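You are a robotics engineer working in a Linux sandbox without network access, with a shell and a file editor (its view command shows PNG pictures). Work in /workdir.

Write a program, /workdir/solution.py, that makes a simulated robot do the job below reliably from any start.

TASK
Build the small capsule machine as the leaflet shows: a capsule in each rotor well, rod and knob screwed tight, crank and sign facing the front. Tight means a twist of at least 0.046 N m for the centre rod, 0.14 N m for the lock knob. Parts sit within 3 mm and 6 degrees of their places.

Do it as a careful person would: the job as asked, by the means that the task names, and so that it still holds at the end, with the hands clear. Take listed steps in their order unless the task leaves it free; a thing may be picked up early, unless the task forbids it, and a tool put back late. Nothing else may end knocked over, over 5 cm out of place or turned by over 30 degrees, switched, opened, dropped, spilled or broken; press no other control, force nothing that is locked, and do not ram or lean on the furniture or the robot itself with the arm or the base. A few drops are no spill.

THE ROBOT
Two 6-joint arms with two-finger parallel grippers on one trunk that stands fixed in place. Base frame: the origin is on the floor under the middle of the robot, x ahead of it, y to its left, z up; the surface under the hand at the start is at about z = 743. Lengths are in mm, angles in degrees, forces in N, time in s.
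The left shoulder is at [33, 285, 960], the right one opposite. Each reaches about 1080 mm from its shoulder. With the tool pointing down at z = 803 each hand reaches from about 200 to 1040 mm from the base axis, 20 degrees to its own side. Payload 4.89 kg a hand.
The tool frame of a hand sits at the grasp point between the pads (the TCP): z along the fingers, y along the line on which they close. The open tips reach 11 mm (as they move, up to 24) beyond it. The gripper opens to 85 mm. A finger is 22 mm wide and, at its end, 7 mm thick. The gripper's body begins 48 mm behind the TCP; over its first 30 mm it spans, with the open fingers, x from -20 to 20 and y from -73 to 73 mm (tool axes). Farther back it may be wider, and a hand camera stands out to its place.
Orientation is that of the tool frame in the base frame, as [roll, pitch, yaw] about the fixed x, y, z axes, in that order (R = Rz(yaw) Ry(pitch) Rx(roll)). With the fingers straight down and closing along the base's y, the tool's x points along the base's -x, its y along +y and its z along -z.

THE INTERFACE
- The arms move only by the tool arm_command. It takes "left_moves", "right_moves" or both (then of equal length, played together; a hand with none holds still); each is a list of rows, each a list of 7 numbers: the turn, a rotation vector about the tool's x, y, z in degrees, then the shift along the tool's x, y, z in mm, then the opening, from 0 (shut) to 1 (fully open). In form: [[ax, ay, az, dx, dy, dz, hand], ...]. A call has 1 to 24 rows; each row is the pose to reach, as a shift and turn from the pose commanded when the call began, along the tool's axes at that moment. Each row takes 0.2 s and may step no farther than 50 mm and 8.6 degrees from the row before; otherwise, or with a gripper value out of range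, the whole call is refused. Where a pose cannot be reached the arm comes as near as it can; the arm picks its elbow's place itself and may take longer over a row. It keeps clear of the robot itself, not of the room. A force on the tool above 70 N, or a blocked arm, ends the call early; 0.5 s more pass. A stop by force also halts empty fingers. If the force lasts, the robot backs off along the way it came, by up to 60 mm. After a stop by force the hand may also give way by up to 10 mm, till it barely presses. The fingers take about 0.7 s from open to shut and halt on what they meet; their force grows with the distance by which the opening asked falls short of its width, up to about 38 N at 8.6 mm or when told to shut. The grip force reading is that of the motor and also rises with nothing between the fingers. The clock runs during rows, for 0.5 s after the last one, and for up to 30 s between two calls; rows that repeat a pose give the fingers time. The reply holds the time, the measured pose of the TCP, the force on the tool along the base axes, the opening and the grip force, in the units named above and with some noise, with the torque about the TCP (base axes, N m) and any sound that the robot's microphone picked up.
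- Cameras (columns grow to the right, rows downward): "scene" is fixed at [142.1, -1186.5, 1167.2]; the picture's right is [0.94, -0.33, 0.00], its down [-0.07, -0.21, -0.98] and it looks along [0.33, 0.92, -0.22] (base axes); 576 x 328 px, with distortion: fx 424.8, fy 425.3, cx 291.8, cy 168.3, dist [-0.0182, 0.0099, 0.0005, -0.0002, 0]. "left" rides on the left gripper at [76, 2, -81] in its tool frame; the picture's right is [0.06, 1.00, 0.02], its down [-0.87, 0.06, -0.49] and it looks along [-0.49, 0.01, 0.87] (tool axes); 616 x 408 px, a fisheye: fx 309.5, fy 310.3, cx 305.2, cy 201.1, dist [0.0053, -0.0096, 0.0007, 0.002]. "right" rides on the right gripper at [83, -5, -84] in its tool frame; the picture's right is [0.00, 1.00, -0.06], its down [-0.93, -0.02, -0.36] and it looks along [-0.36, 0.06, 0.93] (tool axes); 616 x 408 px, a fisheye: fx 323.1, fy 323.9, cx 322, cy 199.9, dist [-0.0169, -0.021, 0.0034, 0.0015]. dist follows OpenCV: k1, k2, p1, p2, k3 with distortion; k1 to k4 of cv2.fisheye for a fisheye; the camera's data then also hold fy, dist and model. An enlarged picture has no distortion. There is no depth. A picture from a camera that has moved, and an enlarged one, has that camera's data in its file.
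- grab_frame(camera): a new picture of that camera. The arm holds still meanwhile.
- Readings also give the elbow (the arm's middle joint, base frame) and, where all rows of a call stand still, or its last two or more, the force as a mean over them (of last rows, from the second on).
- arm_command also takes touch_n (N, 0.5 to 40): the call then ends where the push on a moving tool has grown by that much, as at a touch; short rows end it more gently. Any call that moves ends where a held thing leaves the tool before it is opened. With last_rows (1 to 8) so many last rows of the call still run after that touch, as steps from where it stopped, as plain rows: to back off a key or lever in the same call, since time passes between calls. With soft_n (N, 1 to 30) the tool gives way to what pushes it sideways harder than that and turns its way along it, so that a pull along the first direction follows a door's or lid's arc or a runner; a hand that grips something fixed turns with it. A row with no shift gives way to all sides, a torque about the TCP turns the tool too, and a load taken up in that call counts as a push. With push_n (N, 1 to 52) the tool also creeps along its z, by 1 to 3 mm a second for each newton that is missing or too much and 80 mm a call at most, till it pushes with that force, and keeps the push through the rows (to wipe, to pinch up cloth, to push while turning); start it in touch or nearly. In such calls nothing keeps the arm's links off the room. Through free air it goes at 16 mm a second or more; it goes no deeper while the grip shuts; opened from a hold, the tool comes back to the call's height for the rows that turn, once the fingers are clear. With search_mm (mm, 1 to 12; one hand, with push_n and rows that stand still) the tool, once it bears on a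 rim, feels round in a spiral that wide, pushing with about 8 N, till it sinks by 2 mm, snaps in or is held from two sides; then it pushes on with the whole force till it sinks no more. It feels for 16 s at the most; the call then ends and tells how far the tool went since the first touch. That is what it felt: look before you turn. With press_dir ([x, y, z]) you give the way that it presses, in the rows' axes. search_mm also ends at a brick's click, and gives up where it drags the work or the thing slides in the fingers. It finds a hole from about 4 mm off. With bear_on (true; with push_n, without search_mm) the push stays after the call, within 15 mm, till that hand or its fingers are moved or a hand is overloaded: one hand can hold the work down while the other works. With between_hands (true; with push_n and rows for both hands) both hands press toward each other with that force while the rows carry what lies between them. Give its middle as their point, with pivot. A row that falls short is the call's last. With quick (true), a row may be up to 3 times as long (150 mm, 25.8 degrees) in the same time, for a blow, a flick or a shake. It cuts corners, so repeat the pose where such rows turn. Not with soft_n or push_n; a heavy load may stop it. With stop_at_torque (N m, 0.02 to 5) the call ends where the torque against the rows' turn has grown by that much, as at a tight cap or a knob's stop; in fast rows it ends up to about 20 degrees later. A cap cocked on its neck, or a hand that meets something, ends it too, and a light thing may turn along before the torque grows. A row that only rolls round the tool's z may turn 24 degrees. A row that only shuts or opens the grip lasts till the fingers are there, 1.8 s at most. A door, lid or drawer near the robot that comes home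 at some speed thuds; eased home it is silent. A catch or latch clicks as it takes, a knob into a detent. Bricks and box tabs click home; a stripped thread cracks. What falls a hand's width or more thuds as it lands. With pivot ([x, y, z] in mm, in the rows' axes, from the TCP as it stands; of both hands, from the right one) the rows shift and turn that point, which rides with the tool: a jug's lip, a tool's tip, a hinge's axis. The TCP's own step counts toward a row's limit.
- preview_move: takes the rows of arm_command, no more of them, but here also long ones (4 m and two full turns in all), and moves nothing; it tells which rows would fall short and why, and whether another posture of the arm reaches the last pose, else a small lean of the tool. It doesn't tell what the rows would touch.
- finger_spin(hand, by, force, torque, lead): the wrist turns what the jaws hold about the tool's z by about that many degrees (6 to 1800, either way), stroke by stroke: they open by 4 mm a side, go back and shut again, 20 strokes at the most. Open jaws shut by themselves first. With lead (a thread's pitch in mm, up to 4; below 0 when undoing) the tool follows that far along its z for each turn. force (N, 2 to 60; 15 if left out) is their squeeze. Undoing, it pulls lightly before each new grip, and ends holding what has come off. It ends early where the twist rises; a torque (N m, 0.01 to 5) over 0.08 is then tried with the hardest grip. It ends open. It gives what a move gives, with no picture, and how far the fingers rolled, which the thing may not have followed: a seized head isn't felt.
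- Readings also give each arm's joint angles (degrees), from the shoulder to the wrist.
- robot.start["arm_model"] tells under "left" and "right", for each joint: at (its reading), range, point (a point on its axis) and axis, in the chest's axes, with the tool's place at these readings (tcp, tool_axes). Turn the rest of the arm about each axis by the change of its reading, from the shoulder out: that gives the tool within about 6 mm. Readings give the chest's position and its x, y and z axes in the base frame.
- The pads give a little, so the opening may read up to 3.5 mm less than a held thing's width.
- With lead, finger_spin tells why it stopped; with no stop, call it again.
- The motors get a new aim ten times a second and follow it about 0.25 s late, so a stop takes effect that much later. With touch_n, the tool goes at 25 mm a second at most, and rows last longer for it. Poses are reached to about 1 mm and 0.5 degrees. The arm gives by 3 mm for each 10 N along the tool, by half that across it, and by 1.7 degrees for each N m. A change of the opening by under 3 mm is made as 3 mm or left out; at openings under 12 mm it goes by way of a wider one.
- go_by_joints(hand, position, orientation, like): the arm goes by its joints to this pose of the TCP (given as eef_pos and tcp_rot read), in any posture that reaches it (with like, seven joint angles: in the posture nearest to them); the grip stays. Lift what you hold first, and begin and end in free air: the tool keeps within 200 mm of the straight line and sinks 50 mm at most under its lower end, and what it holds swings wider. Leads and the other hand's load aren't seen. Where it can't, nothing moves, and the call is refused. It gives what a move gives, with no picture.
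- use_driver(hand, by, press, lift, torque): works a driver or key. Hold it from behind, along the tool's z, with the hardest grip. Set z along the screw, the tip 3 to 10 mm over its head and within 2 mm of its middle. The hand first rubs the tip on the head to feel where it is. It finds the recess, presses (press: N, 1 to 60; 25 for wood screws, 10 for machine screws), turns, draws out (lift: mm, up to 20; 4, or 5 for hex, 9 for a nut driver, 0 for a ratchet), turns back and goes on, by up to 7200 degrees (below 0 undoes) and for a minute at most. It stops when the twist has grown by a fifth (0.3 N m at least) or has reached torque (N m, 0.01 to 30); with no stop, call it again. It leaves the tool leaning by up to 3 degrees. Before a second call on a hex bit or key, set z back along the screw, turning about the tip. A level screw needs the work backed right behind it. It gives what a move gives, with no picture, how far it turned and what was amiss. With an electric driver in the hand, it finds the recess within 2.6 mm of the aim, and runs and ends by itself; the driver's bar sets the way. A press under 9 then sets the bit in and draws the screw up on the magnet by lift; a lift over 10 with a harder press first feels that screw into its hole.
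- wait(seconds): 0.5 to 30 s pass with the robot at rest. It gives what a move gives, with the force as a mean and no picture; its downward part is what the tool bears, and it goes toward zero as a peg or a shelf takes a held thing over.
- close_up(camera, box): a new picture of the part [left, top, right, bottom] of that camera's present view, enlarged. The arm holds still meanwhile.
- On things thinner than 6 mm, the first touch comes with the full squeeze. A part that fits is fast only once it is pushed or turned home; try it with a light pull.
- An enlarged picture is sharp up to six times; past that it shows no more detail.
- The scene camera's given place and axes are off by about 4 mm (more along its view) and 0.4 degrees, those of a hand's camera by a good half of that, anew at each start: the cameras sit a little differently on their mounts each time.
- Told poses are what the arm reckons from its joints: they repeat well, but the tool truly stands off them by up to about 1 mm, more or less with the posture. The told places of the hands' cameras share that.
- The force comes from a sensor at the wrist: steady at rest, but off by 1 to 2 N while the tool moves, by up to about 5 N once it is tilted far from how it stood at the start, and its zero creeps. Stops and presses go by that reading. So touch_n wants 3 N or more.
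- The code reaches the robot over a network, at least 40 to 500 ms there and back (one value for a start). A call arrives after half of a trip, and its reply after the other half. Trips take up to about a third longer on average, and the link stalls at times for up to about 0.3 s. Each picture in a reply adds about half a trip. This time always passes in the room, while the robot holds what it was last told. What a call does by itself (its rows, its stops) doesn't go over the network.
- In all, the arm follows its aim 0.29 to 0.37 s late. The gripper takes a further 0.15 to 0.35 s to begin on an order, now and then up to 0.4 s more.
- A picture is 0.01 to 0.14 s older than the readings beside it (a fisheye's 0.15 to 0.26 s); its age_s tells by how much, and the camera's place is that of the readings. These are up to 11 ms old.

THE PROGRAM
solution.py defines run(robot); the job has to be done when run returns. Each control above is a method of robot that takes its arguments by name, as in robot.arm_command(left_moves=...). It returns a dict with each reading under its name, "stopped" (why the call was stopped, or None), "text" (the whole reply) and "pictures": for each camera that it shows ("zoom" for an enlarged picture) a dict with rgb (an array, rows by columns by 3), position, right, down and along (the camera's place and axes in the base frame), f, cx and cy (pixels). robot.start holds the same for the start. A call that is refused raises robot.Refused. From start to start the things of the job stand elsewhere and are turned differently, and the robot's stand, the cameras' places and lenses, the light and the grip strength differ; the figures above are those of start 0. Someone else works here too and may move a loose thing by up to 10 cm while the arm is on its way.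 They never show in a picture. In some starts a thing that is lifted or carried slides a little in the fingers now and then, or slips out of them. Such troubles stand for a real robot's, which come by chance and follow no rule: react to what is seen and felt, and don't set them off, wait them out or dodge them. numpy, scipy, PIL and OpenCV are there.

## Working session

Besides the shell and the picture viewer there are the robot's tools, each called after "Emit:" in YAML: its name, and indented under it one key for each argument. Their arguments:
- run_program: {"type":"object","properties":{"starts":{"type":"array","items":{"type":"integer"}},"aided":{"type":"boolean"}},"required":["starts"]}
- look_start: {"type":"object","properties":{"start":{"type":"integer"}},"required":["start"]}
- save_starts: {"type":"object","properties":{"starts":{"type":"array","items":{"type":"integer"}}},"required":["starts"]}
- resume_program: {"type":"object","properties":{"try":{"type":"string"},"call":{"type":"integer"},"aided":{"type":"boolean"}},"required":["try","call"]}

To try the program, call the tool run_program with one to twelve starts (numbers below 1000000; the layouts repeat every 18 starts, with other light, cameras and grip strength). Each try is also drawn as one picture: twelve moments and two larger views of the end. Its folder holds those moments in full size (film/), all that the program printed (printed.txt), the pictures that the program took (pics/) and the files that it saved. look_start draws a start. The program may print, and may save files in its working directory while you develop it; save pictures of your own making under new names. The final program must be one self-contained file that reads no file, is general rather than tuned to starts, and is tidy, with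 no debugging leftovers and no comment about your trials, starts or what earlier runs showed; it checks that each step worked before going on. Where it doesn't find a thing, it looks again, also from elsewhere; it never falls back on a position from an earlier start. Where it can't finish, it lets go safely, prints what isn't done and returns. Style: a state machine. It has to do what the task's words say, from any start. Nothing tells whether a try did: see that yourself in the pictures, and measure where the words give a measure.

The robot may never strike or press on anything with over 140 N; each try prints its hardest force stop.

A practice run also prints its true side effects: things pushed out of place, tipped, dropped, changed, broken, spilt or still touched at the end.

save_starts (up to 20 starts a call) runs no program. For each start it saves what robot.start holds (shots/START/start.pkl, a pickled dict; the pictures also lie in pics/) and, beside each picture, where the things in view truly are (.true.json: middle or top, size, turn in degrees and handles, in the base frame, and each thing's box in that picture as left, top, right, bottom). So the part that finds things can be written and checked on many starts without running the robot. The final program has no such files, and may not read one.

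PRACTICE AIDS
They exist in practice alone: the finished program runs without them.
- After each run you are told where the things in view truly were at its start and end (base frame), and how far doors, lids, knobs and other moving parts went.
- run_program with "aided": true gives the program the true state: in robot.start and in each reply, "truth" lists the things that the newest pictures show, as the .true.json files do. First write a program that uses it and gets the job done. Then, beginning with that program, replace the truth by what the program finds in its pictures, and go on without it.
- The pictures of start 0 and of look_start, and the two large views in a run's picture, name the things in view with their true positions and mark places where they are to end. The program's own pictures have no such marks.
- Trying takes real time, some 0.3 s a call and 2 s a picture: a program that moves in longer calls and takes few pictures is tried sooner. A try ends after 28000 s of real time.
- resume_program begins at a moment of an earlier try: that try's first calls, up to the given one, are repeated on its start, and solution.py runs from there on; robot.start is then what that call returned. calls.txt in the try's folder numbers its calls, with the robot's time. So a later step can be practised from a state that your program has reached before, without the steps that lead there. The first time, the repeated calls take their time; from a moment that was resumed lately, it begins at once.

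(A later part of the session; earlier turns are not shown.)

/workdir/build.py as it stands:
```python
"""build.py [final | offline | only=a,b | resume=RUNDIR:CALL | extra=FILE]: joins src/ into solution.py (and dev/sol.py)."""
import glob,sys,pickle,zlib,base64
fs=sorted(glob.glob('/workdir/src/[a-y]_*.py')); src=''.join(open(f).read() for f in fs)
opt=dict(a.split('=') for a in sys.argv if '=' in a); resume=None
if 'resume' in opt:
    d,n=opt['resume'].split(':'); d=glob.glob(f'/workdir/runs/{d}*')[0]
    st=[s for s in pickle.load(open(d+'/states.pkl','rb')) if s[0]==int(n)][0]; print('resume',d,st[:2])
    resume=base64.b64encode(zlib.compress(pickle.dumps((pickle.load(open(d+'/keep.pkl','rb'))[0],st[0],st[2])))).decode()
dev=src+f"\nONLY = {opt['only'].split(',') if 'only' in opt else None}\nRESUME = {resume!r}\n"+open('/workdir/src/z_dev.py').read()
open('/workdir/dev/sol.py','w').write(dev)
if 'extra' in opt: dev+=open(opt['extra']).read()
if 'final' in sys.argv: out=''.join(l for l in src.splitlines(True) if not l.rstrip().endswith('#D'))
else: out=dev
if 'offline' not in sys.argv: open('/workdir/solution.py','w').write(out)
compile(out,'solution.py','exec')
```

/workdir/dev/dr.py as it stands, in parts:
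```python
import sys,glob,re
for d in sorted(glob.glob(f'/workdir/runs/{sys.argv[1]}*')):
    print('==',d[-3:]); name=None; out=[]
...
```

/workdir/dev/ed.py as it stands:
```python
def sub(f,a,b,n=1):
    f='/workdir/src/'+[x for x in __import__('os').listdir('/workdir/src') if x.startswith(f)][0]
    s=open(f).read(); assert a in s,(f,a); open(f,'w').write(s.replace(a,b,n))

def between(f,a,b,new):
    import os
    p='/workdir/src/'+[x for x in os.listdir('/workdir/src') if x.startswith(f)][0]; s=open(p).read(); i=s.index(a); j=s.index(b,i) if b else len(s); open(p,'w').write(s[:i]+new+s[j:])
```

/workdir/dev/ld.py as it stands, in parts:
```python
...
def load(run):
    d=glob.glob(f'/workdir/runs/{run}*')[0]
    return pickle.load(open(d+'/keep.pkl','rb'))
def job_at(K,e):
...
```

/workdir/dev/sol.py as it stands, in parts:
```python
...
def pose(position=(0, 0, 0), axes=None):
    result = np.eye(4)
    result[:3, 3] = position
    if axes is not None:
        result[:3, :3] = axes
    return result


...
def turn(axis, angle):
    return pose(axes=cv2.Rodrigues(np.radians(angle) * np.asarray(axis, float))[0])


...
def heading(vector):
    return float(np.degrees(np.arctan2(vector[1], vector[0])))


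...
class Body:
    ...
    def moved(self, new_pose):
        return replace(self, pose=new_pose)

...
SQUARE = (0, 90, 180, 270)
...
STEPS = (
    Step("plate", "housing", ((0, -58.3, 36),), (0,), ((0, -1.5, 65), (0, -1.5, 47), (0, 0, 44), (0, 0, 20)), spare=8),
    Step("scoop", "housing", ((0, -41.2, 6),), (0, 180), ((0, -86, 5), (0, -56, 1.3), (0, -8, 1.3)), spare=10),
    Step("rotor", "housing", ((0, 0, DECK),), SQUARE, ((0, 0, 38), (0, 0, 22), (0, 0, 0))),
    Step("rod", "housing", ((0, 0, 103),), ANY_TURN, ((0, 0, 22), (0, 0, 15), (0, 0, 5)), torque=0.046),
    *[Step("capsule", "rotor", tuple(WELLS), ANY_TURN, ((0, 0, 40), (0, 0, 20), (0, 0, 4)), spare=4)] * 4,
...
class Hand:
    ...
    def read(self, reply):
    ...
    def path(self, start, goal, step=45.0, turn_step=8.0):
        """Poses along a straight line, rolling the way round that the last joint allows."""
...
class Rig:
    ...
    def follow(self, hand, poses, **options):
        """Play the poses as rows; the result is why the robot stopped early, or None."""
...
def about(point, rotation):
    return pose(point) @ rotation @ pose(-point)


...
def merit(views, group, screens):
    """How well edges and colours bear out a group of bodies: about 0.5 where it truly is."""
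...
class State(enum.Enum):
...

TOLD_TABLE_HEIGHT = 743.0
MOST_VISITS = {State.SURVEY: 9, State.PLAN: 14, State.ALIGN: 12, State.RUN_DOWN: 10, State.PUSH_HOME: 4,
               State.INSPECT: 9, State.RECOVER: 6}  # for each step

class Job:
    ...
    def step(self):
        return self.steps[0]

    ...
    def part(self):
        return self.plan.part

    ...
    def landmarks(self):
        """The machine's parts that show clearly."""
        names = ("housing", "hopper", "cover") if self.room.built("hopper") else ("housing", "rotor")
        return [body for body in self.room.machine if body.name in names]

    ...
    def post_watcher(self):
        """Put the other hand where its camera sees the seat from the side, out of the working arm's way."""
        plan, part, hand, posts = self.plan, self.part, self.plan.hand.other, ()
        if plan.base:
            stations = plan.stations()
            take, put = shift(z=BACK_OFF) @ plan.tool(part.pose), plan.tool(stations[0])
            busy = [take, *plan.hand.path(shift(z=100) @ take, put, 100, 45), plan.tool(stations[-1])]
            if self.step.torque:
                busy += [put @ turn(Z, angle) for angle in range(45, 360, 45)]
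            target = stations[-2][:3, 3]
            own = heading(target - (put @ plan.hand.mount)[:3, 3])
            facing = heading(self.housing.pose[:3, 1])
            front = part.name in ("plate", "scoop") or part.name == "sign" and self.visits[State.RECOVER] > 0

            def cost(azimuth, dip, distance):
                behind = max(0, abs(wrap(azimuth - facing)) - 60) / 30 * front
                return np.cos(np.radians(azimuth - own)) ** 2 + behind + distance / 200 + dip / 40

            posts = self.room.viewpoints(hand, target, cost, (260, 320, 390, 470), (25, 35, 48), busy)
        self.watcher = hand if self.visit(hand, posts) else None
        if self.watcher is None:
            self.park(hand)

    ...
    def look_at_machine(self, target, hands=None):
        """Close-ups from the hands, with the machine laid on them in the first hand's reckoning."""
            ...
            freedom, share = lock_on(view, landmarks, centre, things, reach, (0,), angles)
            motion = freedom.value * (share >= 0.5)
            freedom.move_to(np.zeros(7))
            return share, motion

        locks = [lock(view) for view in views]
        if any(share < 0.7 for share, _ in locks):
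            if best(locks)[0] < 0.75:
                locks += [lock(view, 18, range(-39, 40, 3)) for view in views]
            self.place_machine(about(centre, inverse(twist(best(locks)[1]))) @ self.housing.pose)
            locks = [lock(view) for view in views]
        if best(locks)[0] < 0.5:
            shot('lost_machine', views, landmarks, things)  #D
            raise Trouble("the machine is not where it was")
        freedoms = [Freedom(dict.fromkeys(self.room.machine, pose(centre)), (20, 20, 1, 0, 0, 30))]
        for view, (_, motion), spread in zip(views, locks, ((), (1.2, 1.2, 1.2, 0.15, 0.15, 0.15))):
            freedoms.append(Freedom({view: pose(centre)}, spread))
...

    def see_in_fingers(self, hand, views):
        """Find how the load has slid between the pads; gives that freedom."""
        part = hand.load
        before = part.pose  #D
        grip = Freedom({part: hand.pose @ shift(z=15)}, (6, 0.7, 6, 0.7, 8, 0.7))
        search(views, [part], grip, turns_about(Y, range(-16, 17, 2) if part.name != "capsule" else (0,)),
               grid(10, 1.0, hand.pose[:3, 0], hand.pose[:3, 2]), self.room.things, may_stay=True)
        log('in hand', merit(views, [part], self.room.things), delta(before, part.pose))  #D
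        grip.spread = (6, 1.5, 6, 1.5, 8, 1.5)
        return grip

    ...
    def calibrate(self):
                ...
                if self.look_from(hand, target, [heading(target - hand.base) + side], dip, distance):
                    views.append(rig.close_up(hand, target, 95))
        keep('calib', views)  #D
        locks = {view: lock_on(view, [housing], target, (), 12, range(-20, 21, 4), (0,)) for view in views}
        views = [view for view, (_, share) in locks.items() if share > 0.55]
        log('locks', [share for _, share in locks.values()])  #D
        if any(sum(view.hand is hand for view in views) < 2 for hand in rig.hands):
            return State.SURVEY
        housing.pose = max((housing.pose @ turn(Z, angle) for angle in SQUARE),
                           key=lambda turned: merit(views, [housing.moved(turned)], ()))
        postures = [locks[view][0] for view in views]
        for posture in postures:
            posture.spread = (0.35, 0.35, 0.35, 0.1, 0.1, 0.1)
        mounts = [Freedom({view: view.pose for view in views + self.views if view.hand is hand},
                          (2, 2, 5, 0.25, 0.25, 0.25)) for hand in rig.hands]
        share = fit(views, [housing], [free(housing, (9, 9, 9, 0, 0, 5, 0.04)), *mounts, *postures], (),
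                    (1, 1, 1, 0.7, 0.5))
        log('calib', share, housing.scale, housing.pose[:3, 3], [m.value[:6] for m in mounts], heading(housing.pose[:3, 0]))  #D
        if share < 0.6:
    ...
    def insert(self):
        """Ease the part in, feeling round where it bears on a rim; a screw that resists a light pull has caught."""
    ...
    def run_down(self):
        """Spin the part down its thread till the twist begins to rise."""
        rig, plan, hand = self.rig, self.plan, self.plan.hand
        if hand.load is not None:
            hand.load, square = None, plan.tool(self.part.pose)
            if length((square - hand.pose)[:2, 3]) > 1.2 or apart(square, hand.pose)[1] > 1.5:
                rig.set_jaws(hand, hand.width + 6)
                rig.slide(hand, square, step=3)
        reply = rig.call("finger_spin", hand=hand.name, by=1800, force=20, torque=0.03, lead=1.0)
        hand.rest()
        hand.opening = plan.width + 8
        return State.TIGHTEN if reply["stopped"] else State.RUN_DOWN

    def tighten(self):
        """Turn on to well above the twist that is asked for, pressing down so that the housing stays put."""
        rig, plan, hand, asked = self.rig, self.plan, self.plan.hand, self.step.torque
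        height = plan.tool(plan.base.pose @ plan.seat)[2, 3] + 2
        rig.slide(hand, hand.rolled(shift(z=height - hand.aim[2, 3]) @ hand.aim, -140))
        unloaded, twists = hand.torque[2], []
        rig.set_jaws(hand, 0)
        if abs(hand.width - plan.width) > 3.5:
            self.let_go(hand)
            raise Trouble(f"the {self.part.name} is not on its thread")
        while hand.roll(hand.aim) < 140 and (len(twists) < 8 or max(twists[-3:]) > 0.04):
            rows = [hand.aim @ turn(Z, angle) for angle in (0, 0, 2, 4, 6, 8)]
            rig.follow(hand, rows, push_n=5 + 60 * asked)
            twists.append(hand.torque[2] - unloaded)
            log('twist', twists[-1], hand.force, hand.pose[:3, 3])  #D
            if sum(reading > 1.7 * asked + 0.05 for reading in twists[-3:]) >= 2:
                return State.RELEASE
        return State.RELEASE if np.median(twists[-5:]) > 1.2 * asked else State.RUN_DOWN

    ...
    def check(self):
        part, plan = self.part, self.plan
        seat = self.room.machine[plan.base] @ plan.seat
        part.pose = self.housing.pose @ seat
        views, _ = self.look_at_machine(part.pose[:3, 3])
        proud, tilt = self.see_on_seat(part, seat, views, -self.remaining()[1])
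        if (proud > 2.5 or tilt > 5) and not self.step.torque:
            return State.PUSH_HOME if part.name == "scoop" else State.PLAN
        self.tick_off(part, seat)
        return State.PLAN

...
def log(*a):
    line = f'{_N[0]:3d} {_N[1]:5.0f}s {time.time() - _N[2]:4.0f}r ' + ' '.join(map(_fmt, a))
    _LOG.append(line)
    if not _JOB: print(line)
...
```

Emit:
run_program:
  starts: [150,151,152,153,154,155]

```text
start 150: the program ran to its end; ended at 1391 s after 424 calls; force stops 0; side effects: none; picture: runs/045_start150/film.png
truly, at the start (base frame, mm): machine housing middle [554.0, -41.0, 790.0], turned 122.0 degrees; prize scoop middle [699.0, 66.0, 748.0], turned 108.0 degrees; coin plate middle [604.0, -169.0, 746.0], turned 159.0 degrees; capsule rotor middle [812.0, -201.0, 751.0], turned -10.0 degrees; mini capsule middle [550.0, 385.0, 758.0], turned 70.0 degrees; mini capsule middle [563.0, 353.0, 758.0], turned -77.0 degrees; mini capsule middle [577.0, 320.0, 758.0], turned 72.0 degrees; mini capsule middle [591.0, 287.0, 758.0], turned -38.0 degrees; rotor guard middle [374.0, 329.0, 746.0], turned 2.0 degrees; capsule hopper middle [397.0, 4.0, 777.0], turned -125.0 degrees; hopper cover middle [492.0, 171.0, 747.0], turned 74.0 degrees; header sign middle [426.0, -280.0, 764.0], turned 109.0 degrees; centre rod middle [604.0, 254.0, 784.0], turned -48.0 degrees; lock knob middle [416.0, -104.0, 747.0], turned -32.0 degrees; leaflet middle [835.0, 350.0, 862.0], turned -88.0 degrees; capsule holder middle [575.0, 325.0, 744.0], turned -67.0 degrees
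truly, at the end (base frame, mm): machine housing middle [572.0, -23.0, 790.0], turned 16.0 degrees; prize scoop middle [581.0, -57.0, 753.0], turned 16.0 degrees; coin plate middle [589.0, -82.0, 795.0], turned 16.0 degrees; capsule rotor middle [572.0, -20.0, 830.0], turned -74.0 degrees; mini capsule middle [545.0, -28.0, 829.0], turned -38.0 degrees; mini capsule middle [580.0, -47.0, 829.0], turned -137.0 degrees; mini capsule middle [563.0, 8.0, 829.0], turned 25.0 degrees; mini capsule middle [600.0, -11.0, 829.0], turned 175.0 degrees; rotor guard middle [572.0, -20.0, 853.0], turned -109.0 degrees; capsule hopper middle [572.0, -20.0, 856.0], turned -164.0 degrees; hopper cover middle [572.0, -20.0, 900.0], turned 16.0 degrees; header sign middle [562.0, 18.0, 922.0], turned 15.0 degrees; lock knob middle [571.0, -20.0, 920.0], turned 93.0 degrees; slotted holder middle [413.0, -243.0, 744.0], turned -71.0 degrees; capsule holder middle [575.0, 325.0, 744.0], turned -68.0 degrees
CHECK: the sign is not on its seat
The machine is built.

start 151: the program ran to its end; ended at 1200 s after 400 calls; force stops 0; side effects: none; picture: runs/045_start151/film.png
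truly, at the start (base frame, mm): machine housing middle [579.0, -63.0, 790.0], turned -10.0 degrees; prize scoop middle [506.0, 289.0, 749.0], turned 109.0 degrees; coin plate middle [413.0, -367.0, 747.0], turned 98.0 degrees; capsule rotor middle [476.0, 64.0, 752.0], turned -134.0 degrees; mini capsule middle [686.0, 196.0, 759.0], turned -67.0 degrees; mini capsule middle [691.0, 161.0, 759.0], turned -9.0 degrees; mini capsule middle [695.0, 126.0, 759.0], turned 134.0 degrees; mini capsule middle [700.0, 91.0, 759.0], turned -124.0 degrees; rotor guard middle [408.0, -100.0, 747.0], turned 26.0 degrees; capsule hopper middle [743.0, -164.0, 777.0], turned -90.0 degrees; hopper cover middle [623.0, -438.0, 748.0], turned -45.0 degrees; header sign middle [476.0, -266.0, 765.0], turned 97.0 degrees; centre rod middle [704.0, 56.0, 785.0], turned -13.0 degrees; lock knob middle [632.0, 244.0, 748.0], turned -105.0 degrees; slotted holder middle [471.0, -227.0, 745.0], turned -83.0 degrees; capsule holder middle [695.0, 131.0, 745.0], turned -83.0 degrees
truly, at the end (base frame, mm): machine housing middle [578.0, -56.0, 790.0], turned -51.0 degrees; prize scoop middle [550.0, -80.0, 754.0], turned 130.0 degrees; coin plate middle [532.0, -94.0, 795.0], turned -51.0 degrees; capsule rotor middle [581.0, -53.0, 831.0], turned 130.0 degrees; mini capsule middle [563.0, -31.0, 830.0], turned -89.0 degrees; mini capsule middle [599.0, -74.0, 830.0], turned -29.0 degrees; mini capsule middle [559.0, -71.0, 830.0], turned 63.0 degrees; mini capsule middle [604.0, -34.0, 830.0], turned -82.0 degrees; rotor guard middle [581.0, -53.0, 854.0], turned 0.0 degrees; capsule hopper middle [581.0, -53.0, 856.0], turned -50.0 degrees; hopper cover middle [581.0, -54.0, 900.0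], turned -50.0 degrees; header sign middle [611.0, -28.0, 922.0], turned -50.0 degrees; lock knob middle [581.0, -53.0, 920.0], turned 11.0 degrees; slotted holder middle [471.0, -227.0, 745.0], turned -83.0 degrees
APPROACH: the scoop is not where it was
CARRY: the sign slipped out of the fingers
The machine is built.

start 152: the program ran to its end; ended at 1059 s after 326 calls; force stops 0; side effects: none; picture: runs/045_start152/film.png
truly, at the start (base frame, mm): machine housing middle [453.0, -87.0, 795.0], turned 6.0 degrees; prize scoop middle [525.0, -310.0, 751.0], turned -178.0 degrees; coin plate middle [562.0, -237.0, 748.0], turned 47.0 degrees; capsule rotor middle [459.0, 41.0, 754.0], turned 37.0 degrees; mini capsule middle [602.0, 147.0, 761.0], turned -64.0 degrees; mini capsule middle [621.0, 115.0, 761.0], turned 123.0 degrees; mini capsule middle [639.0, 82.0, 761.0], turned -107.0 degrees; mini capsule middle [657.0, 49.0, 761.0], turned -34.0 degrees; rotor guard middle [466.0, 177.0, 749.0], turned 150.0 degrees; capsule hopper middle [674.0, -92.0, 781.0], turned 94.0 degrees; hopper cover middle [635.0, -468.0, 750.0], turned 20.0 degrees; header sign middle [422.0, -506.0, 768.0], turned 66.0 degrees; centre rod middle [675.0, 17.0, 789.0], turned -136.0 degrees; lock knob middle [496.0, 335.0, 749.0], turned 164.0 degrees; capsule holder middle [636.0, 87.0, 747.0], turned -61.0 degrees; leaflet middle [862.0, 165.0, 867.0], turned -94.0 degrees
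truly, at the end (base frame, mm): machine housing middle [451.0, -86.0, 795.0], turned 3.0 degrees; prize scoop middle [453.0, -124.0, 756.0], turned -177.0 degrees; coin plate middle [454.0, -151.0, 800.0], turned 3.0 degrees; capsule rotor middle [450.0, -83.0, 837.0], turned 3.0 degrees; mini capsule middle [452.0, -113.0, 836.0], turned -101.0 degrees; mini capsule middle [420.0, -85.0, 836.0], turned 122.0 degrees; mini capsule middle [450.0, -52.0, 836.0], turned -149.0 degrees; mini capsule middle [481.0, -81.0, 836.0], turned -31.0 degrees; rotor guard middle [451.0, -83.0, 862.0], turned 136.0 degrees; capsule hopper middle [451.0, -83.0, 864.0], turned 93.0 degrees; hopper cover middle [451.0, -83.0, 911.0], turned 4.0 degrees; header sign middle [448.0, -42.0, 934.0], turned 3.0 degrees; centre rod middle [451.0, -83.0, 887.0], turned 179.0 degrees; lock knob middle [451.0, -83.0, 932.0], turned 12.0 degrees; slotted holder middle [439.0, -468.0, 747.0], turned -114.0 degrees
The machine is built.

start 153: the program ran to its end; ended at 1067 s after 357 calls; force stops 0; side effects: none; picture: runs/045_start153/film.png
truly, at the start (base frame, mm): machine housing middle [709.0, -110.0, 788.0], turned -165.0 degrees; prize scoop middle [882.0, 34.0, 746.0], turned -107.0 degrees; coin plate middle [555.0, -194.0, 743.0], turned 131.0 degrees; capsule rotor middle [645.0, 95.0, 749.0], turned -42.0 degrees; mini capsule middle [803.0, 214.0, 755.0], turned -71.0 degrees; mini capsule middle [799.0, 179.0, 755.0], turned -179.0 degrees; mini capsule middle [795.0, 143.0, 755.0], turned -81.0 degrees; mini capsule middle [791.0, 107.0, 755.0], turned -136.0 degrees; rotor guard middle [649.0, -271.0, 744.0], turned -17.0 degrees; capsule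 hopper middle [885.0, -162.0, 775.0], turned 89.0 degrees; hopper cover middle [827.0, -488.0, 745.0], turned 48.0 degrees; header sign middle [588.0, -438.0, 762.0], turned 79.0 degrees; centre rod middle [786.0, 72.0, 783.0], turned -94.0 degrees; lock knob middle [713.0, 283.0, 744.0], turned -53.0 degrees; slotted holder middle [595.0, -399.0, 742.0], turned -101.0 degrees; capsule holder middle [796.0, 149.0, 742.0], turned -97.0 degrees
truly, at the end (base frame, mm): machine housing middle [712.0, -112.0, 788.0], turned -176.0 degrees; prize scoop middle [709.0, -76.0, 750.0], turned -176.0 degrees; coin plate middle [708.0, -50.0, 793.0], turned -176.0 degrees; capsule rotor middle [712.0, -115.0, 829.0], turned -86.0 degrees; mini capsule middle [741.0, -114.0, 828.0], turned -77.0 degrees; mini capsule middle [714.0, -145.0, 828.0], turned 169.0 degrees; mini capsule middle [709.0, -87.0, 828.0], turned -101.0 degrees; mini capsule middle [682.0, -118.0, 828.0], turned -144.0 degrees; rotor guard middle [713.0, -115.0, 852.0], turned -1.0 degrees; capsule hopper middle [713.0, -116.0, 855.0], turned 94.0 degrees; hopper cover middle [713.0, -116.0, 899.0], turned -176.0 degrees; header sign middle [716.0, -155.0, 922.0], turned -176.0 degrees; lock knob middle [712.0, -116.0, 919.0], turned 22.0 degrees; slotted holder middle [595.0, -399.0, 742.0], turned -101.0 degrees
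GRIP: the fingers missed the knob
The machine is built.

start 154: the program ran to its end; ended at 1246 s after 391 calls; force stops 0; side effects: none; picture: runs/045_start154/film.png
truly, at the start (base frame, mm): machine housing middle [775.0, 54.0, 803.0], turned 98.0 degrees; prize scoop middle [629.0, 158.0, 760.0], turned 86.0 degrees; coin plate middle [506.0, -107.0, 758.0], turned 81.0 degrees; capsule rotor middle [770.0, -336.0, 763.0], turned -108.0 degrees; mini capsule middle [865.0, 452.0, 762.0], turned -53.0 degrees; mini capsule middle [770.0, 350.0, 770.0], turned 63.0 degrees; mini capsule middle [785.0, 317.0, 770.0], turned -62.0 degrees; mini capsule middle [800.0, 284.0, 770.0], turned -91.0 degrees; rotor guard middle [677.0, 416.0, 759.0], turned -6.0 degrees; capsule hopper middle [561.0, -6.0, 789.0], turned 1.0 degrees; hopper cover middle [645.0, 294.0, 760.0], turned -169.0 degrees; header sign middle [652.0, -241.0, 777.0], turned 67.0 degrees; centre rod middle [815.0, 251.0, 798.0], turned 53.0 degrees; lock knob middle [760.0, 482.0, 759.0], turned -115.0 degrees; slotted holder middle [668.0, -204.0, 757.0], turned -113.0 degrees
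truly, at the end (base frame, mm): machine housing middle [761.0, 19.0, 803.0], turned 38.0 degrees; prize scoop middle [783.0, -10.0, 765.0], turned -142.0 degrees; coin plate middle [800.0, -30.0, 808.0], turned 38.0 degrees; capsule rotor middle [759.0, 22.0, 844.0], turned -52.0 degrees; mini capsule middle [736.0, 5.0, 843.0], turned -31.0 degrees; mini capsule middle [777.0, -1.0, 843.0], turned 35.0 degrees; mini capsule middle [782.0, 40.0, 843.0], turned -40.0 degrees; mini capsule middle [740.0, 45.0, 843.0], turned -86.0 degrees; rotor guard middle [759.0, 23.0, 868.0], turned -48.0 degrees; capsule hopper middle [759.0, 22.0, 870.0], turned 38.0 degrees; hopper cover middle [759.0, 22.0, 915.0], turned 38.0 degrees; header sign middle [733.0, 54.0, 938.0], turned 38.0 degrees; centre rod middle [759.0, 22.0, 892.0], turned -79.0 degrees; lock knob middle [759.0, 22.0, 936.0], turned 13.0 degrees
The machine is built.

start 155: the program ran to its end; ended at 1225 s after 432 calls; force stops 0; side effects: none; picture: runs/045_start155/film.png
truly, at the start (base frame, mm): machine housing middle [820.0, -207.0, 800.0], turned -6.0 degrees; prize scoop middle [640.0, -181.0, 758.0], turned 143.0 degrees; coin plate middle [488.0, -181.0, 756.0], turned 104.0 degrees; capsule rotor middle [590.0, 100.0, 761.0], turned -93.0 degrees; mini capsule middle [759.0, 278.0, 760.0], turned -3.0 degrees; mini capsule middle [728.0, 30.0, 768.0], turned -85.0 degrees; mini capsule middle [722.0, -5.0, 768.0], turned 153.0 degrees; mini capsule middle [717.0, -40.0, 768.0], turned 92.0 degrees; rotor guard middle [484.0, -64.0, 756.0], turned -162.0 degrees; capsule hopper middle [678.0, -333.0, 787.0], turned 43.0 degrees; hopper cover middle [726.0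, -549.0, 757.0], turned 132.0 degrees; header sign middle [498.0, -419.0, 774.0], turned 83.0 degrees; centre rod middle [712.0, -75.0, 795.0], turned -64.0 degrees; lock knob middle [627.0, 263.0, 757.0], turned -125.0 degrees; capsule holder middle [723.0, 1.0, 755.0], turned -99.0 degrees; slotted holder middle [503.0, -380.0, 755.0], turned -97.0 degrees
truly, at the end (base frame, mm): machine housing middle [605.0, -34.0, 800.0], turned -31.0 degrees; prize scoop middle [586.0, -66.0, 763.0], turned 149.0 degrees; coin plate middle [572.0, -87.0, 805.0], turned -31.0 degrees; capsule rotor middle [606.0, -31.0, 841.0], turned -121.0 degrees; mini capsule middle [582.0, -16.0, 840.0], turned -31.0 degrees; mini capsule middle [631.0, -46.0, 840.0], turned -123.0 degrees; mini capsule middle [622.0, -6.0, 840.0], turned 152.0 degrees; mini capsule middle [592.0, -56.0, 840.0], turned 118.0 degrees; rotor guard middle [606.0, -31.0, 864.0], turned -166.0 degrees; capsule hopper middle [606.0, -31.0, 867.0], turned 59.0 degrees; hopper cover middle [606.0, -31.0, 911.0], turned -31.0 degrees; header sign middle [626.0, 3.0, 934.0], turned -32.0 degrees; lock knob middle [606.0, -31.0, 931.0], turned 163.0 degrees; slotted holder middle [503.0, -380.0, 755.0], turned -97.0 degrees
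The machine is built.
```

```bash
cd /workdir && ls runs/045_start150/pics | tail -32 | tr '\n' ' '; echo; ls runs/045_start150/film; ls runs/045_start151/pics | tail -12 | tr '\n' ' '
```

```text
410_right.json 410_right.png 413_zoom.json 413_zoom.png 415_zoom.json 415_zoom.png 417_zoom.json 417_zoom.png 420_zoom.json 420_zoom.png 422_zoom.json 422_zoom.png 438_zoom.json 438_zoom.png 439_zoom.json 439_zoom.png 449_zoom.json 449_zoom.png 450_zoom.json 450_zoom.png 452_zoom.json 452_zoom.png 453_zoom.json 453_zoom.png 460_zoom.json 460_zoom.png 461_zoom.json 461_zoom.png 465_zoom.json 465_zoom.png 472_zoom.json 472_zoom.png 
00_0s.png
01_28s.png
02_77s.png
03_128s.png
04_179s.png
05_232s.png
06_370s.png
07_532s.png
08_741s.png
09_979s.png
10_1276s.png
11_1391s.png
431_zoom.json 431_zoom.png 433_zoom.json 433_zoom.png 434_zoom.json 434_zoom.png 438_zoom.json 438_zoom.png 439_zoom.json 439_zoom.png 442_zoom.json 442_zoom.png 
```

```bash
cd /workdir && cat > dev/mont.py <<'EOF'
"""mont.py RUN FROM TO [cols]: montage of zoom pics -> /tmp/m.jpg"""
import sys,glob,cv2,numpy as np,os
d=glob.glob(f'/workdir/runs/{sys.argv[1]}*')[0]; a,b=int(sys.argv[2]),int(sys.argv[3]); c=int(sys.argv[4]) if len(sys.argv)>4 else 5
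S=1400//c; ims=[]
for f in sorted(glob.glob(d+'/pics/*zoom.png')):
    n=int(os.path.basename(f)[:3])
    if a<=n<=b:
        im=cv2.resize(cv2.imread(f),(S,S),interpolation=cv2.INTER_AREA)[::-1,::-1].copy(); cv2.putText(im,str(n),(3,18),0,0.6,(0,255,255),2); ims.append(im)
while len(ims)%c: ims.append(np.zeros_like(ims[0]))
cv2.imwrite('/tmp/m.jpg',np.vstack([np.hstack(ims[i:i+c]) for i in range(0,len(ims),c)]))
EOF
python3 dev/mont.py 045_start150 372 472 6
```

```text
(no output)
```

View /tmp/m.jpg

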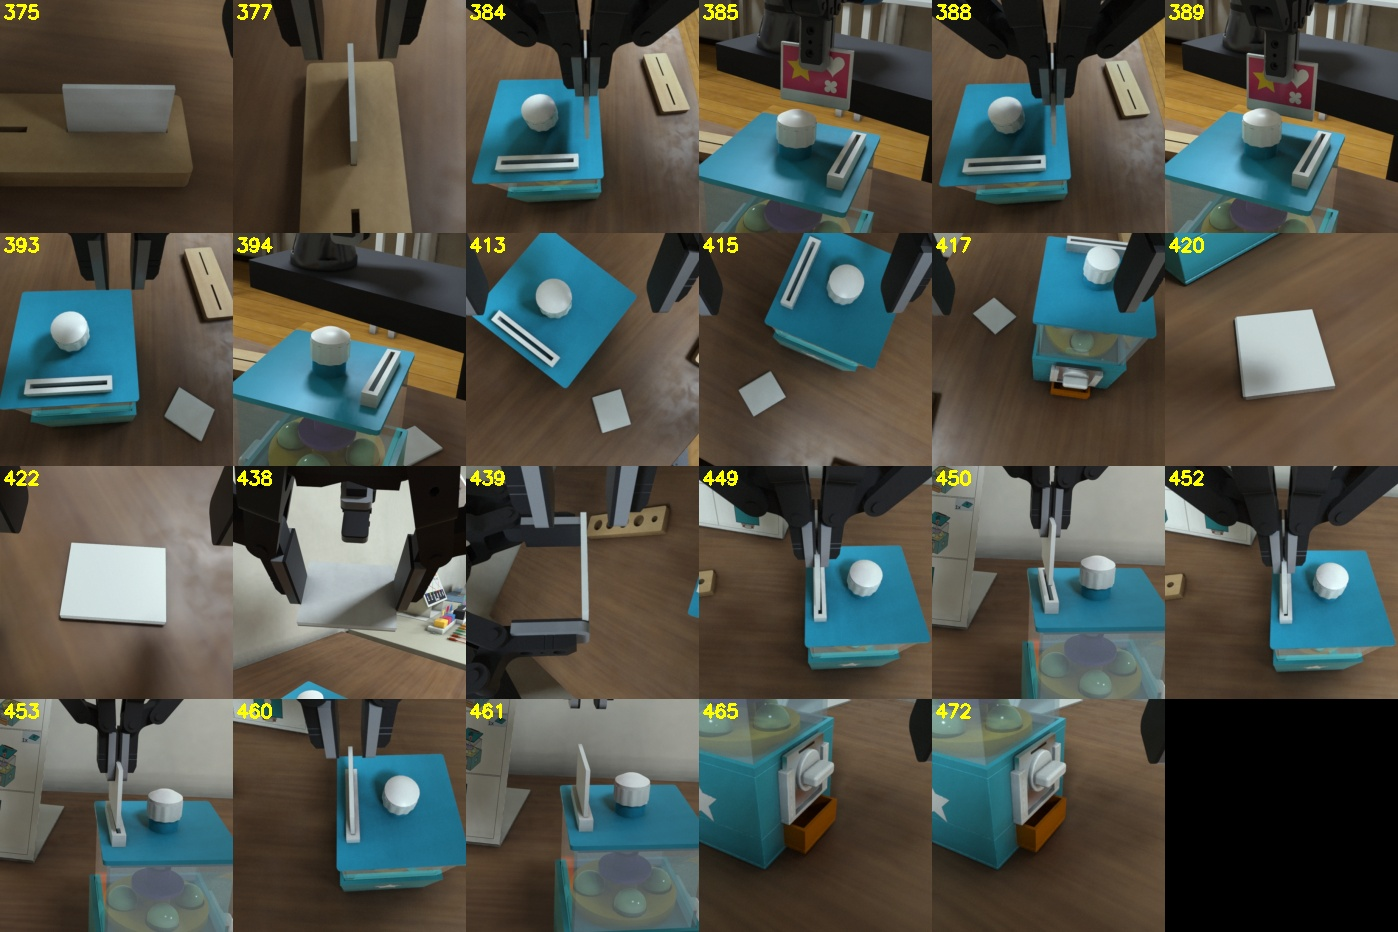

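```bash
cd /workdir && python3 dev/mont.py 045_start150 325 374 6; awk '$1>=285 && $1<=345' runs/045_start150/calls.txt | cut -c1-60 | tr '\n' ';'
```

```text
285 839.0 s close_up;286 842.3 s arm_command;287 842.7 s close_up;288 843.3 s close_up;289 847.2 s arm_command;290 907.5 s finger_spin;291 979.1 s finger_spin;292 1029.5 s finger_spin;293 1034.9 s arm_command;294 1037.0 s arm_command;295 1039.3 s arm_command;296 1041.7 s arm_command;297 1044.0 s arm_command;298 1046.2 s arm_command;299 1048.4 s arm_command;300 1050.7 s arm_command;301 1053.0 s arm_command;302 1055.2 s arm_command;303 1057.6 s arm_command;304 1059.9 s arm_command;305 1062.1 s arm_command;306 1064.4 s arm_command;307 1066.7 s arm_command;308 1069.0 s arm_command;309 1071.3 s arm_command;310 1073.6 s arm_command;311 1075.9 s arm_command;312 1078.1 s arm_command;313 1080.4 s arm_command;314 1082.7 s arm_command;315 1085.0 s arm_command;316 1087.4 s arm_command;317 1089.7 s arm_command;318 1092.0 s arm_command;319 1094.3 s arm_command;320 1096.6 s arm_command;321 1098.8 s arm_command;322 1101.3 s arm_command;323 1103.6 s arm_command;324 1104.0 s close_up;325 1104.6 s close_up;326 1115.4 s arm_command;327 1120.0 s arm_command;328 1122.9 s arm_command;329 1123.2 s close_up;330 1127.3 s arm_command;331 1127.7 s close_up;332 1129.6 s arm_command;333 1133.0 s arm_command;334 1135.0 s arm_command;335 1136.9 s arm_command;336 1142.9 s arm_command;337 1144.5 s arm_command;338 1144.9 s close_up;339 1145.6 s close_up;340 1151.1 s arm_command;341 1151.5 s close_up;342 1152.1 s close_up;343 1158.2 s arm_command;344 1159.8 s arm_command;345 1162.0 s arm_command;
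```

View /tmp/m.jpg

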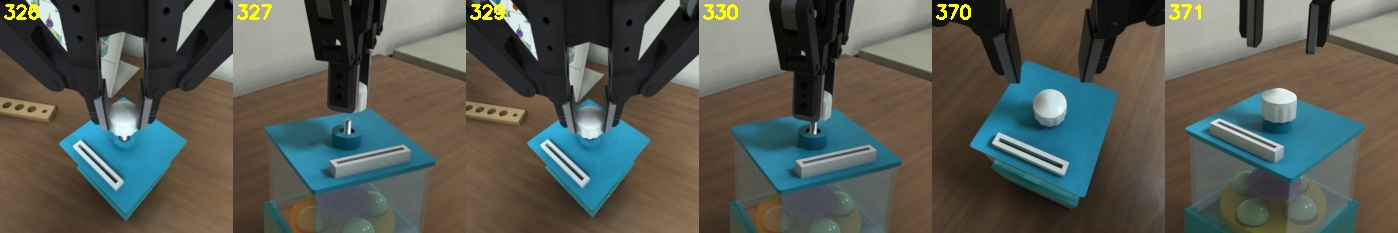

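```bash
cd /workdir && python3 - <<'EOF'
import glob,re
for d in sorted(glob.glob('runs/02[6-8]*')+glob.glob('runs/03[56]*')):
    try: L=open(d+'/log.txt').read().split('\n')
    except: continue
    seq=[];part=None
    for i,l in enumerate(L):
        if '-- TIGHTEN' in l: part=l.split()[-1]; seq=[]
        elif ' twist ' in l and 'r twist' in l: seq.append(round(float(l.split()[4])*100))
        elif 'r machine' in l and seq:
            ang=re.findall(r'\[(.*?)\]',l)[0].split()[-1]
            print(d[5:],part,' '.join(map(str,seq)),'| turned',ang); seq=[]
EOF
```

```text
028_start110 rod 7 7 19 22 | turned -10.61
028_start110 knob 7 8 9 11 12 16 19 22 25 26 26 29 31 | turned -6.26
028_start112 rod 6 11 15 10 16 | turned 0.05
028_start112 knob 1 2 5 6 10 10 14 13 16 17 21 23 23 27 28 31 33 | turned -0.03
028_start114 rod 4 20 12 18 | turned -0.22
028_start114 knob 6 10 6 13 8 12 16 18 21 24 28 28 31 34 | turned -0.18
028_start118 rod 2 31 30 | turned -2.71
028_start118 knob 5 5 9 5 12 15 18 18 22 28 31 32 | turned -0.45
028_start121 rod 6 19 20 | turned -0.01
028_start121 knob 8 8 13 14 14 17 23 25 25 29 29 | turned 0.53
028_start123 rod 7 10 27 21 | turned -3.23
028_start123 knob 6 7 10 11 14 18 20 25 26 30 32 | turned -2.64
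035_start132 rod 4 20 27 | turned -5.46
035_start132 knob 5 6 9 9 12 14 14 18 20 22 25 25 28 30 33 | turned -6.17
035_start133 rod 7 8 12 19 15 | turned -5.99
035_start133 knob 9 7 13 13 16 18 20 24 24 29 29 | turned -4.06
035_start134 rod 3 7 10 12 9 8 12 13 16 | turned -15.59
035_start134 knob 9 12 13 16 18 20 23 22 27 33 34 | turned -1.69
035_start135 rod 2 16 24 | turned -8.31
035_start135 knob 5 6 5 9 7 15 14 18 22 24 27 23 31 24 31 | turned -5.38
035_start136 rod 3 28 29 | turned -1.67
035_start136 knob 6 7 9 12 11 19 24 25 29 34 | turned 0.22
035_start137 rod 5 30 33 | turned -0.74
035_start137 knob 6 7 9 11 13 9 11 13 17 16 25 23 24 28 37 29 | turned -7.07
036_start138 rod 26 31 | turned -10.14
036_start138 knob 10 3 12 15 12 16 24 26 28 29 32 | turned -0.91
036_start139 rod 9 40 31 | turned -0.13
036_start139 knob 8 5 9 12 11 12 8 8 11 18 18 28 25 29 23 26 35 -8 33 | turned -9.90
036_start140 rod 17 21 | turned 0.01
036_start140 knob 7 8 9 12 16 5 21 24 23 25 29 28 33 | turned -0.65
036_start141 rod 35 34 | turned -4.60
036_start141 knob 5 8 12 11 14 17 17 22 26 29 31 | turned -5.87
036_start142 rod 7 32 41 | turned -6.13
036_start142 knob 6 8 9 13 12 13 19 22 25 29 24 28 33 33 | turned -15.95
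036_start143 rod 36 21 | turned -9.09
036_start143 knob 5 5 10 8 9 10 11 14 16 7 29 33 | turned -3.87
```

```bash
cd /workdir && grep -n "def lock_on" -A22 src/d_vision.py; grep -n "def search" -A34 src/d_vision.py
```

```text
273:def lock_on(view, bodies, centre, screens, reach, ranges, angles):
274-    """Shift and turn a view till it agrees with the bodies; gives that freedom and the share found."""
275-    freedom = Freedom({view: pose(centre)}, (9, 9, 9, 0.3, 0.3, 9))
276-    guesses = [np.r_[farther * unit(view.eye - centre), 0, 0, angle] for farther in ranges for angle in angles]
277-    return freedom, search([view], bodies, freedom, guesses, grid(reach, 1.0, *view.pose[:3, :2].T), screens, tries=4)
251:def search(views, bodies, freedom, guesses, offsets, screens=(), tolerance=1.2, tries=3, may_stay=False):
252-    """Fit from the most promising guesses for a freedom, each at its best offset; gives the share found."""
253-    sign, trials, results = 1 if bodies[0] in freedom.frames else -1, [], []
254-    axes = next(iter(freedom.frames.values()))[:3, :3]
255-    for guess in guesses:
256-        freedom.move_to(np.r_[guess, np.zeros(7 - len(guess))])
257-        support = sum(body.radius * edge_support(views, body, offsets, tolerance, screens) for body in bodies)
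258-        trials.append((support.max(), freedom.value + np.r_[sign * offsets[support.argmax()] @ axes, 0, 0, 0, 0]))
259-    starts = [value for _, value in sorted(trials, key=lambda trial: -trial[0])[:tries]]
260-    for value in [np.zeros(7)] * may_stay + starts:
261-        freedom.move_to(value)
262-        found = fit(views, bodies, [freedom], screens, np.geomspace(1.5 * tolerance, 0.5, 5))
263-        results.append((found * (1 if value.any() else 1.1), freedom.value))
264-    share, value = max(results, key=lambda result: result[0])
265-    freedom.move_to(value)
266-    return share
267-
268-
269-def turns_about(axis, angles):
270-    return [np.r_[0, 0, 0, angle * axis] for angle in angles]
271-
272-
273-def lock_on(view, bodies, centre, screens, reach, ranges, angles):
274-    """Shift and turn a view till it agrees with the bodies; gives that freedom and the share found."""
275-    freedom = Freedom({view: pose(centre)}, (9, 9, 9, 0.3, 0.3, 9))
276-    guesses = [np.r_[farther * unit(view.eye - centre), 0, 0, angle] for farther in ranges for angle in angles]
277-    return freedom, search([view], bodies, freedom, guesses, grid(reach, 1.0, *view.pose[:3, :2].T), screens, tries=4)
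```

```bash
cd /workdir && export OMP_NUM_THREADS=1 && cat > dev/t38.py <<'EOF'
from ld import *
import sys,os,time
for d in sorted(sum((glob.glob(f'/workdir/runs/{a}*') for a in sys.argv[1:]),[])):
    d=os.path.basename(d); K=load(d); out=[]
    for e in K[1:]:
        if e['tag'] not in ('check_rod','check_knob'): continue
        job,views=job_at(K,e); room=job.room
        job.steps=[s for s in STEPS if s.part==e['tag'][6:]]
        it=iter(views); job.rig.close_up=lambda *a: next(it)
        h0=heading(job.housing.pose[:3,0])
        job.look_at_machine(None,[v.hand for v in views])
        at=job.housing.pose.copy(); r=[]
        for a in SQUARE:
            m=about(at[:3,3],turn(Z,a))
            r.append(round(float(merit(views,[b.moved(m@b.pose) for b in job.landmarks()],())),2))
        out.append((e['tag'][6:],r))
    print(d,out,flush=True)
EOF
cd dev && (python3 t38.py 035 028 > /tmp/a.txt & python3 t38.py 036 > /tmp/b.txt; wait; cat /tmp/a.txt /tmp/b.txt)
```

```text
  0     0s    2r machine (0.971 0.985) [-2.75 -0.37 -0.52 -10.61] [-0.24 0.04 -0.53]
  0     0s    6r machine (0.815 0.672) [4.10 1.01 -1.11 -6.27] [-0.27 -1.54 -0.41]
028_start110 [('rod', [0.69, 0.37, 0.32, 0.33]), ('knob', [0.51, 0.17, 0.24, 0.18])]
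  0     0s    7r machine (1.016 0.888) [0.22 0.25 -0.22 0.05] [-1.07 0.58 -0.72]
  0     0s    8r machine (0.931 0.723) [0.87 0.27 -0.40 -0.03] [-0.49 0.71 -0.10]
028_start112 [('rod', [0.72, 0.42, 0.4, 0.33]), ('knob', [0.36, 0.16, 0.17, 0.2])]
  0     0s    9r machine (0.829 0.908) [-0.43 -0.53 -0.37 -0.22] [-1.32 -1.19 -0.78]
  0     0s   10r machine (0.966 0.944) [0.13 -0.28 -1.16 -0.18] [-0.84 1.29 -0.54]
028_start114 [('rod', [0.67, 0.32, 0.43, 0.32]), ('knob', [0.29, 0.12, 0.15, 0.12])]
  0     0s   11r machine (0.877 0.915) [0.40 0.25 -0.71 -2.70] [0.25 -1.71 -0.10]
  0     0s   12r machine (0.743 0.752) [-0.21 0.75 -1.22 -0.45] [-0.59 -3.00 0.29]
028_start118 [('rod', [0.67, 0.32, 0.62, 0.3]), ('knob', [0.37, 0.13, 0.12, 0.15])]
  0     0s   13r machine (1.018 0.864) [0.07 -0.04 -0.39 -0.01] [0.34 -1.42 -0.63]
  0     0s   15r machine (0.852 0.558) [1.81 -1.07 -0.67 0.54] [-0.20 -1.51 -0.70]
028_start121 [('rod', [0.66, 0.63, 0.39, 0.34]), ('knob', [0.38, 0.13, 0.14, 0.15])]
  0     0s   15r machine (0.917 0.909) [0.29 1.80 -0.50 -3.23] [-0.41 1.46 -0.29]
  0     0s   17r machine (0.912 0.748) [0.16 0.85 -1.08 -2.65] [-1.51 -2.26 0.05]
028_start123 [('rod', [0.68, 0.54, 0.39, 0.43]), ('knob', [0.39, 0.2, 0.16, 0.16])]
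  0     0s   18r machine (0.859 0.930) [3.21 3.81 -0.12 -5.45] [-0.01 0.02 -0.35]
  0     0s   21r machine (0.890 0.811) [-6.27 2.31 -0.71 -6.17] [-1.83 1.99 0.24]
035_start132 [('rod', [0.65, 0.44, 0.3, 0.33]), ('knob', [0.38, 0.14, 0.13, 0.11])]
  0     0s   23r machine (0.960 0.865) [0.91 1.92 0.05 -5.99] [-0.59 -1.10 -0.15]
  0     0s   25r machine (0.919 0.753) [1.67 2.91 -0.94 -4.06] [-1.94 -1.60 -0.40]
035_start133 [('rod', [0.63, 0.37, 0.44, 0.32]), ('knob', [0.35, 0.15, 0.16, 0.12])]
  0     0s   27r machine (0.843 0.979) [1.66 1.16 -0.28 -15.59] [-0.83 0.81 -0.34]
  0     0s   29r machine (0.905 0.718) [0.38 -1.14 -1.40 -1.68] [-1.16 -0.46 -0.83]
035_start134 [('rod', [0.7, 0.32, 0.29, 0.32]), ('knob', [0.4, 0.13, 0.13, 0.18])]
  0     0s   32r machine (0.982 0.884) [0.31 3.90 -0.57 -8.31] [-1.06 0.19 -1.27]
  0     0s   33r machine (0.724 0.844) [2.93 0.25 -1.30 -5.38] [-1.44 -2.43 0.56]
035_start135 [('rod', [0.72, 0.32, 0.35, 0.35]), ('knob', [0.52, 0.19, 0.2, 0.16])]
  0     0s   34r machine (0.832 1.016) [-1.11 -0.32 -0.62 -1.67] [-0.47 -0.68 -1.10]
  0     0s   35r machine (0.852 0.869) [-0.44 -0.33 -1.04 0.23] [-0.41 -1.01 -0.85]
035_start136 [('rod', [0.69, 0.52, 0.48, 0.37]), ('knob', [0.4, 0.14, 0.14, 0.15])]
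  0     0s   36r machine (0.992 0.976) [-0.55 -0.03 -0.45 -0.74] [-0.64 0.24 -0.22]
  0     0s   39r machine (0.834 0.857) [0.99 0.92 -1.12 -7.07] [-1.12 -1.65 0.21]
035_start137 [('rod', [0.62, 0.3, 0.3, 0.32]), ('knob', [0.4, 0.14, 0.14, 0.15])]
  0     0s    2r machine (0.861 0.878) [2.44 1.00 -0.37 -10.14] [-0.18 -1.33 -1.25]
  0     0s    3r machine (0.768 0.898) [1.18 0.34 -0.69 -0.91] [-0.65 2.43 -0.16]
036_start138 [('rod', [0.7, 0.29, 0.31, 0.42]), ('knob', [0.46, 0.15, 0.15, 0.18])]
  0     0s    4r machine (0.852 0.875) [-1.47 2.62 -0.30 -0.13] [0.49 0.56 -0.29]
  0     0s    8r machine (0.912 0.788) [-0.09 -0.72 -0.88 -9.90] [-0.70 -0.86 0.27]
036_start139 [('rod', [0.64, 0.32, 0.51, 0.3]), ('knob', [0.25, 0.1, 0.09, 0.12])]
  0     0s    8r machine (0.950 0.854) [-0.07 -0.35 -0.55 0.02] [-1.77 -1.17 -0.66]
  0     0s   10r machine (0.867 0.779) [1.06 -0.09 -0.61 -0.65] [-2.38 -2.04 0.23]
036_start140 [('rod', [0.69, 0.39, 0.32, 0.43]), ('knob', [0.33, 0.19, 0.11, 0.13])]
  0     0s   10r machine (0.899 0.915) [1.78 -1.02 -0.27 -4.60] [-0.57 0.33 -0.09]
  0     0s   14r machine (0.918 0.699) [-2.49 4.42 -1.03 -5.88] [-1.09 -0.45 0.34]
036_start141 [('rod', [0.67, 0.3, 0.31, 0.46]), ('knob', [0.37, 0.17, 0.14, 0.14])]
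  0     0s   16r machine (0.873 0.901) [-0.16 -3.05 -0.45 -6.13] [-0.08 0.97 0.30]
  0     0s   20r machine (0.953 0.806) [-1.52 -10.01 -1.45 -15.95] [-0.37 -1.65 -0.48]
036_start142 [('rod', [0.7, 0.45, 0.68, 0.54]), ('knob', [0.37, 0.15, 0.18, 0.12])]
  0     0s   22r machine (0.853 1.008) [1.37 -0.25 -0.46 -9.09] [0.42 -0.34 -0.64]
  0     0s   24r machine (0.695 0.791) [-2.60 2.95 -0.69 -3.87] [-1.84 -1.62 0.94]
036_start143 [('rod', [0.37, 0.3, 0.3, 0.31]), ('knob', [0.46, 0.19, 0.18, 0.16])]
```

```bash
cd /workdir && python3 - <<'EOF'
import sys; sys.path.insert(0,'dev')
from ed import *
sub('g','range(-39, 40, 3)','range(-45, 45, 3)')
sub('g','''    def see_in_fingers(self, hand, views):''','''    def find_front(self, views):
        """The machine looks much the same at each quarter turn: choose the one that the views bear out."""
        def rating(angle):
            motion = about(self.housing.pose[:3, 3], turn(Z, angle))
            return (0.9 if angle else 1) * merit(views, [b.moved(motion @ b.pose) for b in self.landmarks()], ())

        log('front', [rating(angle) for angle in SQUARE])  #D
        self.housing.pose = self.housing.pose @ turn(Z, max(SQUARE, key=rating))

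    def see_in_fingers(self, hand, views):''')
sub('g','''        housing.pose = max((housing.pose @ turn(Z, angle) for angle in SQUARE),
                           key=lambda turned: merit(views, [housing.moved(turned)], ()))
''','''        self.find_front(views)
''')
sub('g','''        if (proud > 2.5 or tilt > 5) and not self.step.torque:
            return State.PUSH_HOME if part.name == "scoop" else State.PLAN
''','''        if self.step.torque:
            self.find_front(views)
        elif proud > 2.5 or tilt > 5:
            return State.PUSH_HOME if part.name == "scoop" else State.PLAN
''')
sub('g','''        return State.TIGHTEN if reply["stopped"] else State.RUN_DOWN''','''        return State.TIGHTEN if reply["stopped"] or self.visits[State.RUN_DOWN] > 3 else State.RUN_DOWN''')
sub('g','''            rig.follow(hand, rows, push_n=5 + 60 * asked)
''','''            rig.follow(hand, rows, push_n=5 + 60 * float(np.clip(np.median([0, *twists][-3:]), asked, 1.7 * asked)))
''')
sub('g','''            if sum(reading > 1.7 * asked + 0.05 for reading in twists[-3:]) >= 2:
                return State.RELEASE
''','''            shares = (np.array(twists) - TWIST_DOUBT) / asked
            if sum(shares[-3:] > 1.7) >= 2 or sum(shares[-8:] > 1.1) >= 7:
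                return State.RELEASE
''')
sub('g','''TOLD_TABLE_HEIGHT = 743.0
''','''TOLD_TABLE_HEIGHT = 743.0
TWIST_DOUBT = 0.05  # by how much a reading of the twist may be too high, N m
''')
EOF
grep -h "finger_spin" runs/03[56]*/log.txt | cut -c1-260 | head -8; for d in runs/03[56]*; do grep -c finger_spin $d/calls.txt; done | tr '\n' ' '; python3 build.py && python3 dev/lint.py
```

```text
127   341s  390r    > finger_spin (fingers rolled: 1040.0 strokes: 7)
128   403s  454r    > finger_spin (fingers rolled: 900.0 strokes: 6)
129   426s  479r    > finger_spin (fingers rolled: 81.0 strokes: 3 stopped: the twist at the wrist rose to the torque asked for)
320   900s  983r    > finger_spin (fingers rolled: 870.0 strokes: 6)
321   972s 1082r    > finger_spin (fingers rolled: 900.0 strokes: 6)
322  1009s 1131r    > finger_spin (fingers rolled: 203.0 strokes: 4 stopped: the twist at the wrist rose to the torque asked for)
117   334s  416r    > finger_spin (fingers rolled: 1060.0 strokes: 7)
118   394s  484r    > finger_spin (fingers rolled: 686.0 strokes: 6 stopped: the twist at the wrist rose to the torque asked for)
6 5 6 6 6 7 4 6 6 6 7 6 unused def truth_body 2542
unused arg outline eye 129
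unused def persistent_id 2567
unused def persistent_load 2572
long 1309
long 2019
long 2122
long 2166
long 2379
long 2500
long 2518
long 2521
long 2525
long 2526
long 2530
long 2538
long 2546
long 2547
long 2550
long 2553
long 2568
long 2581
long 2585
leftover log(
leftover keep(
leftover shot(
leftover mark(
leftover audit(
leftover delta(
leftover open(
leftover #D
```

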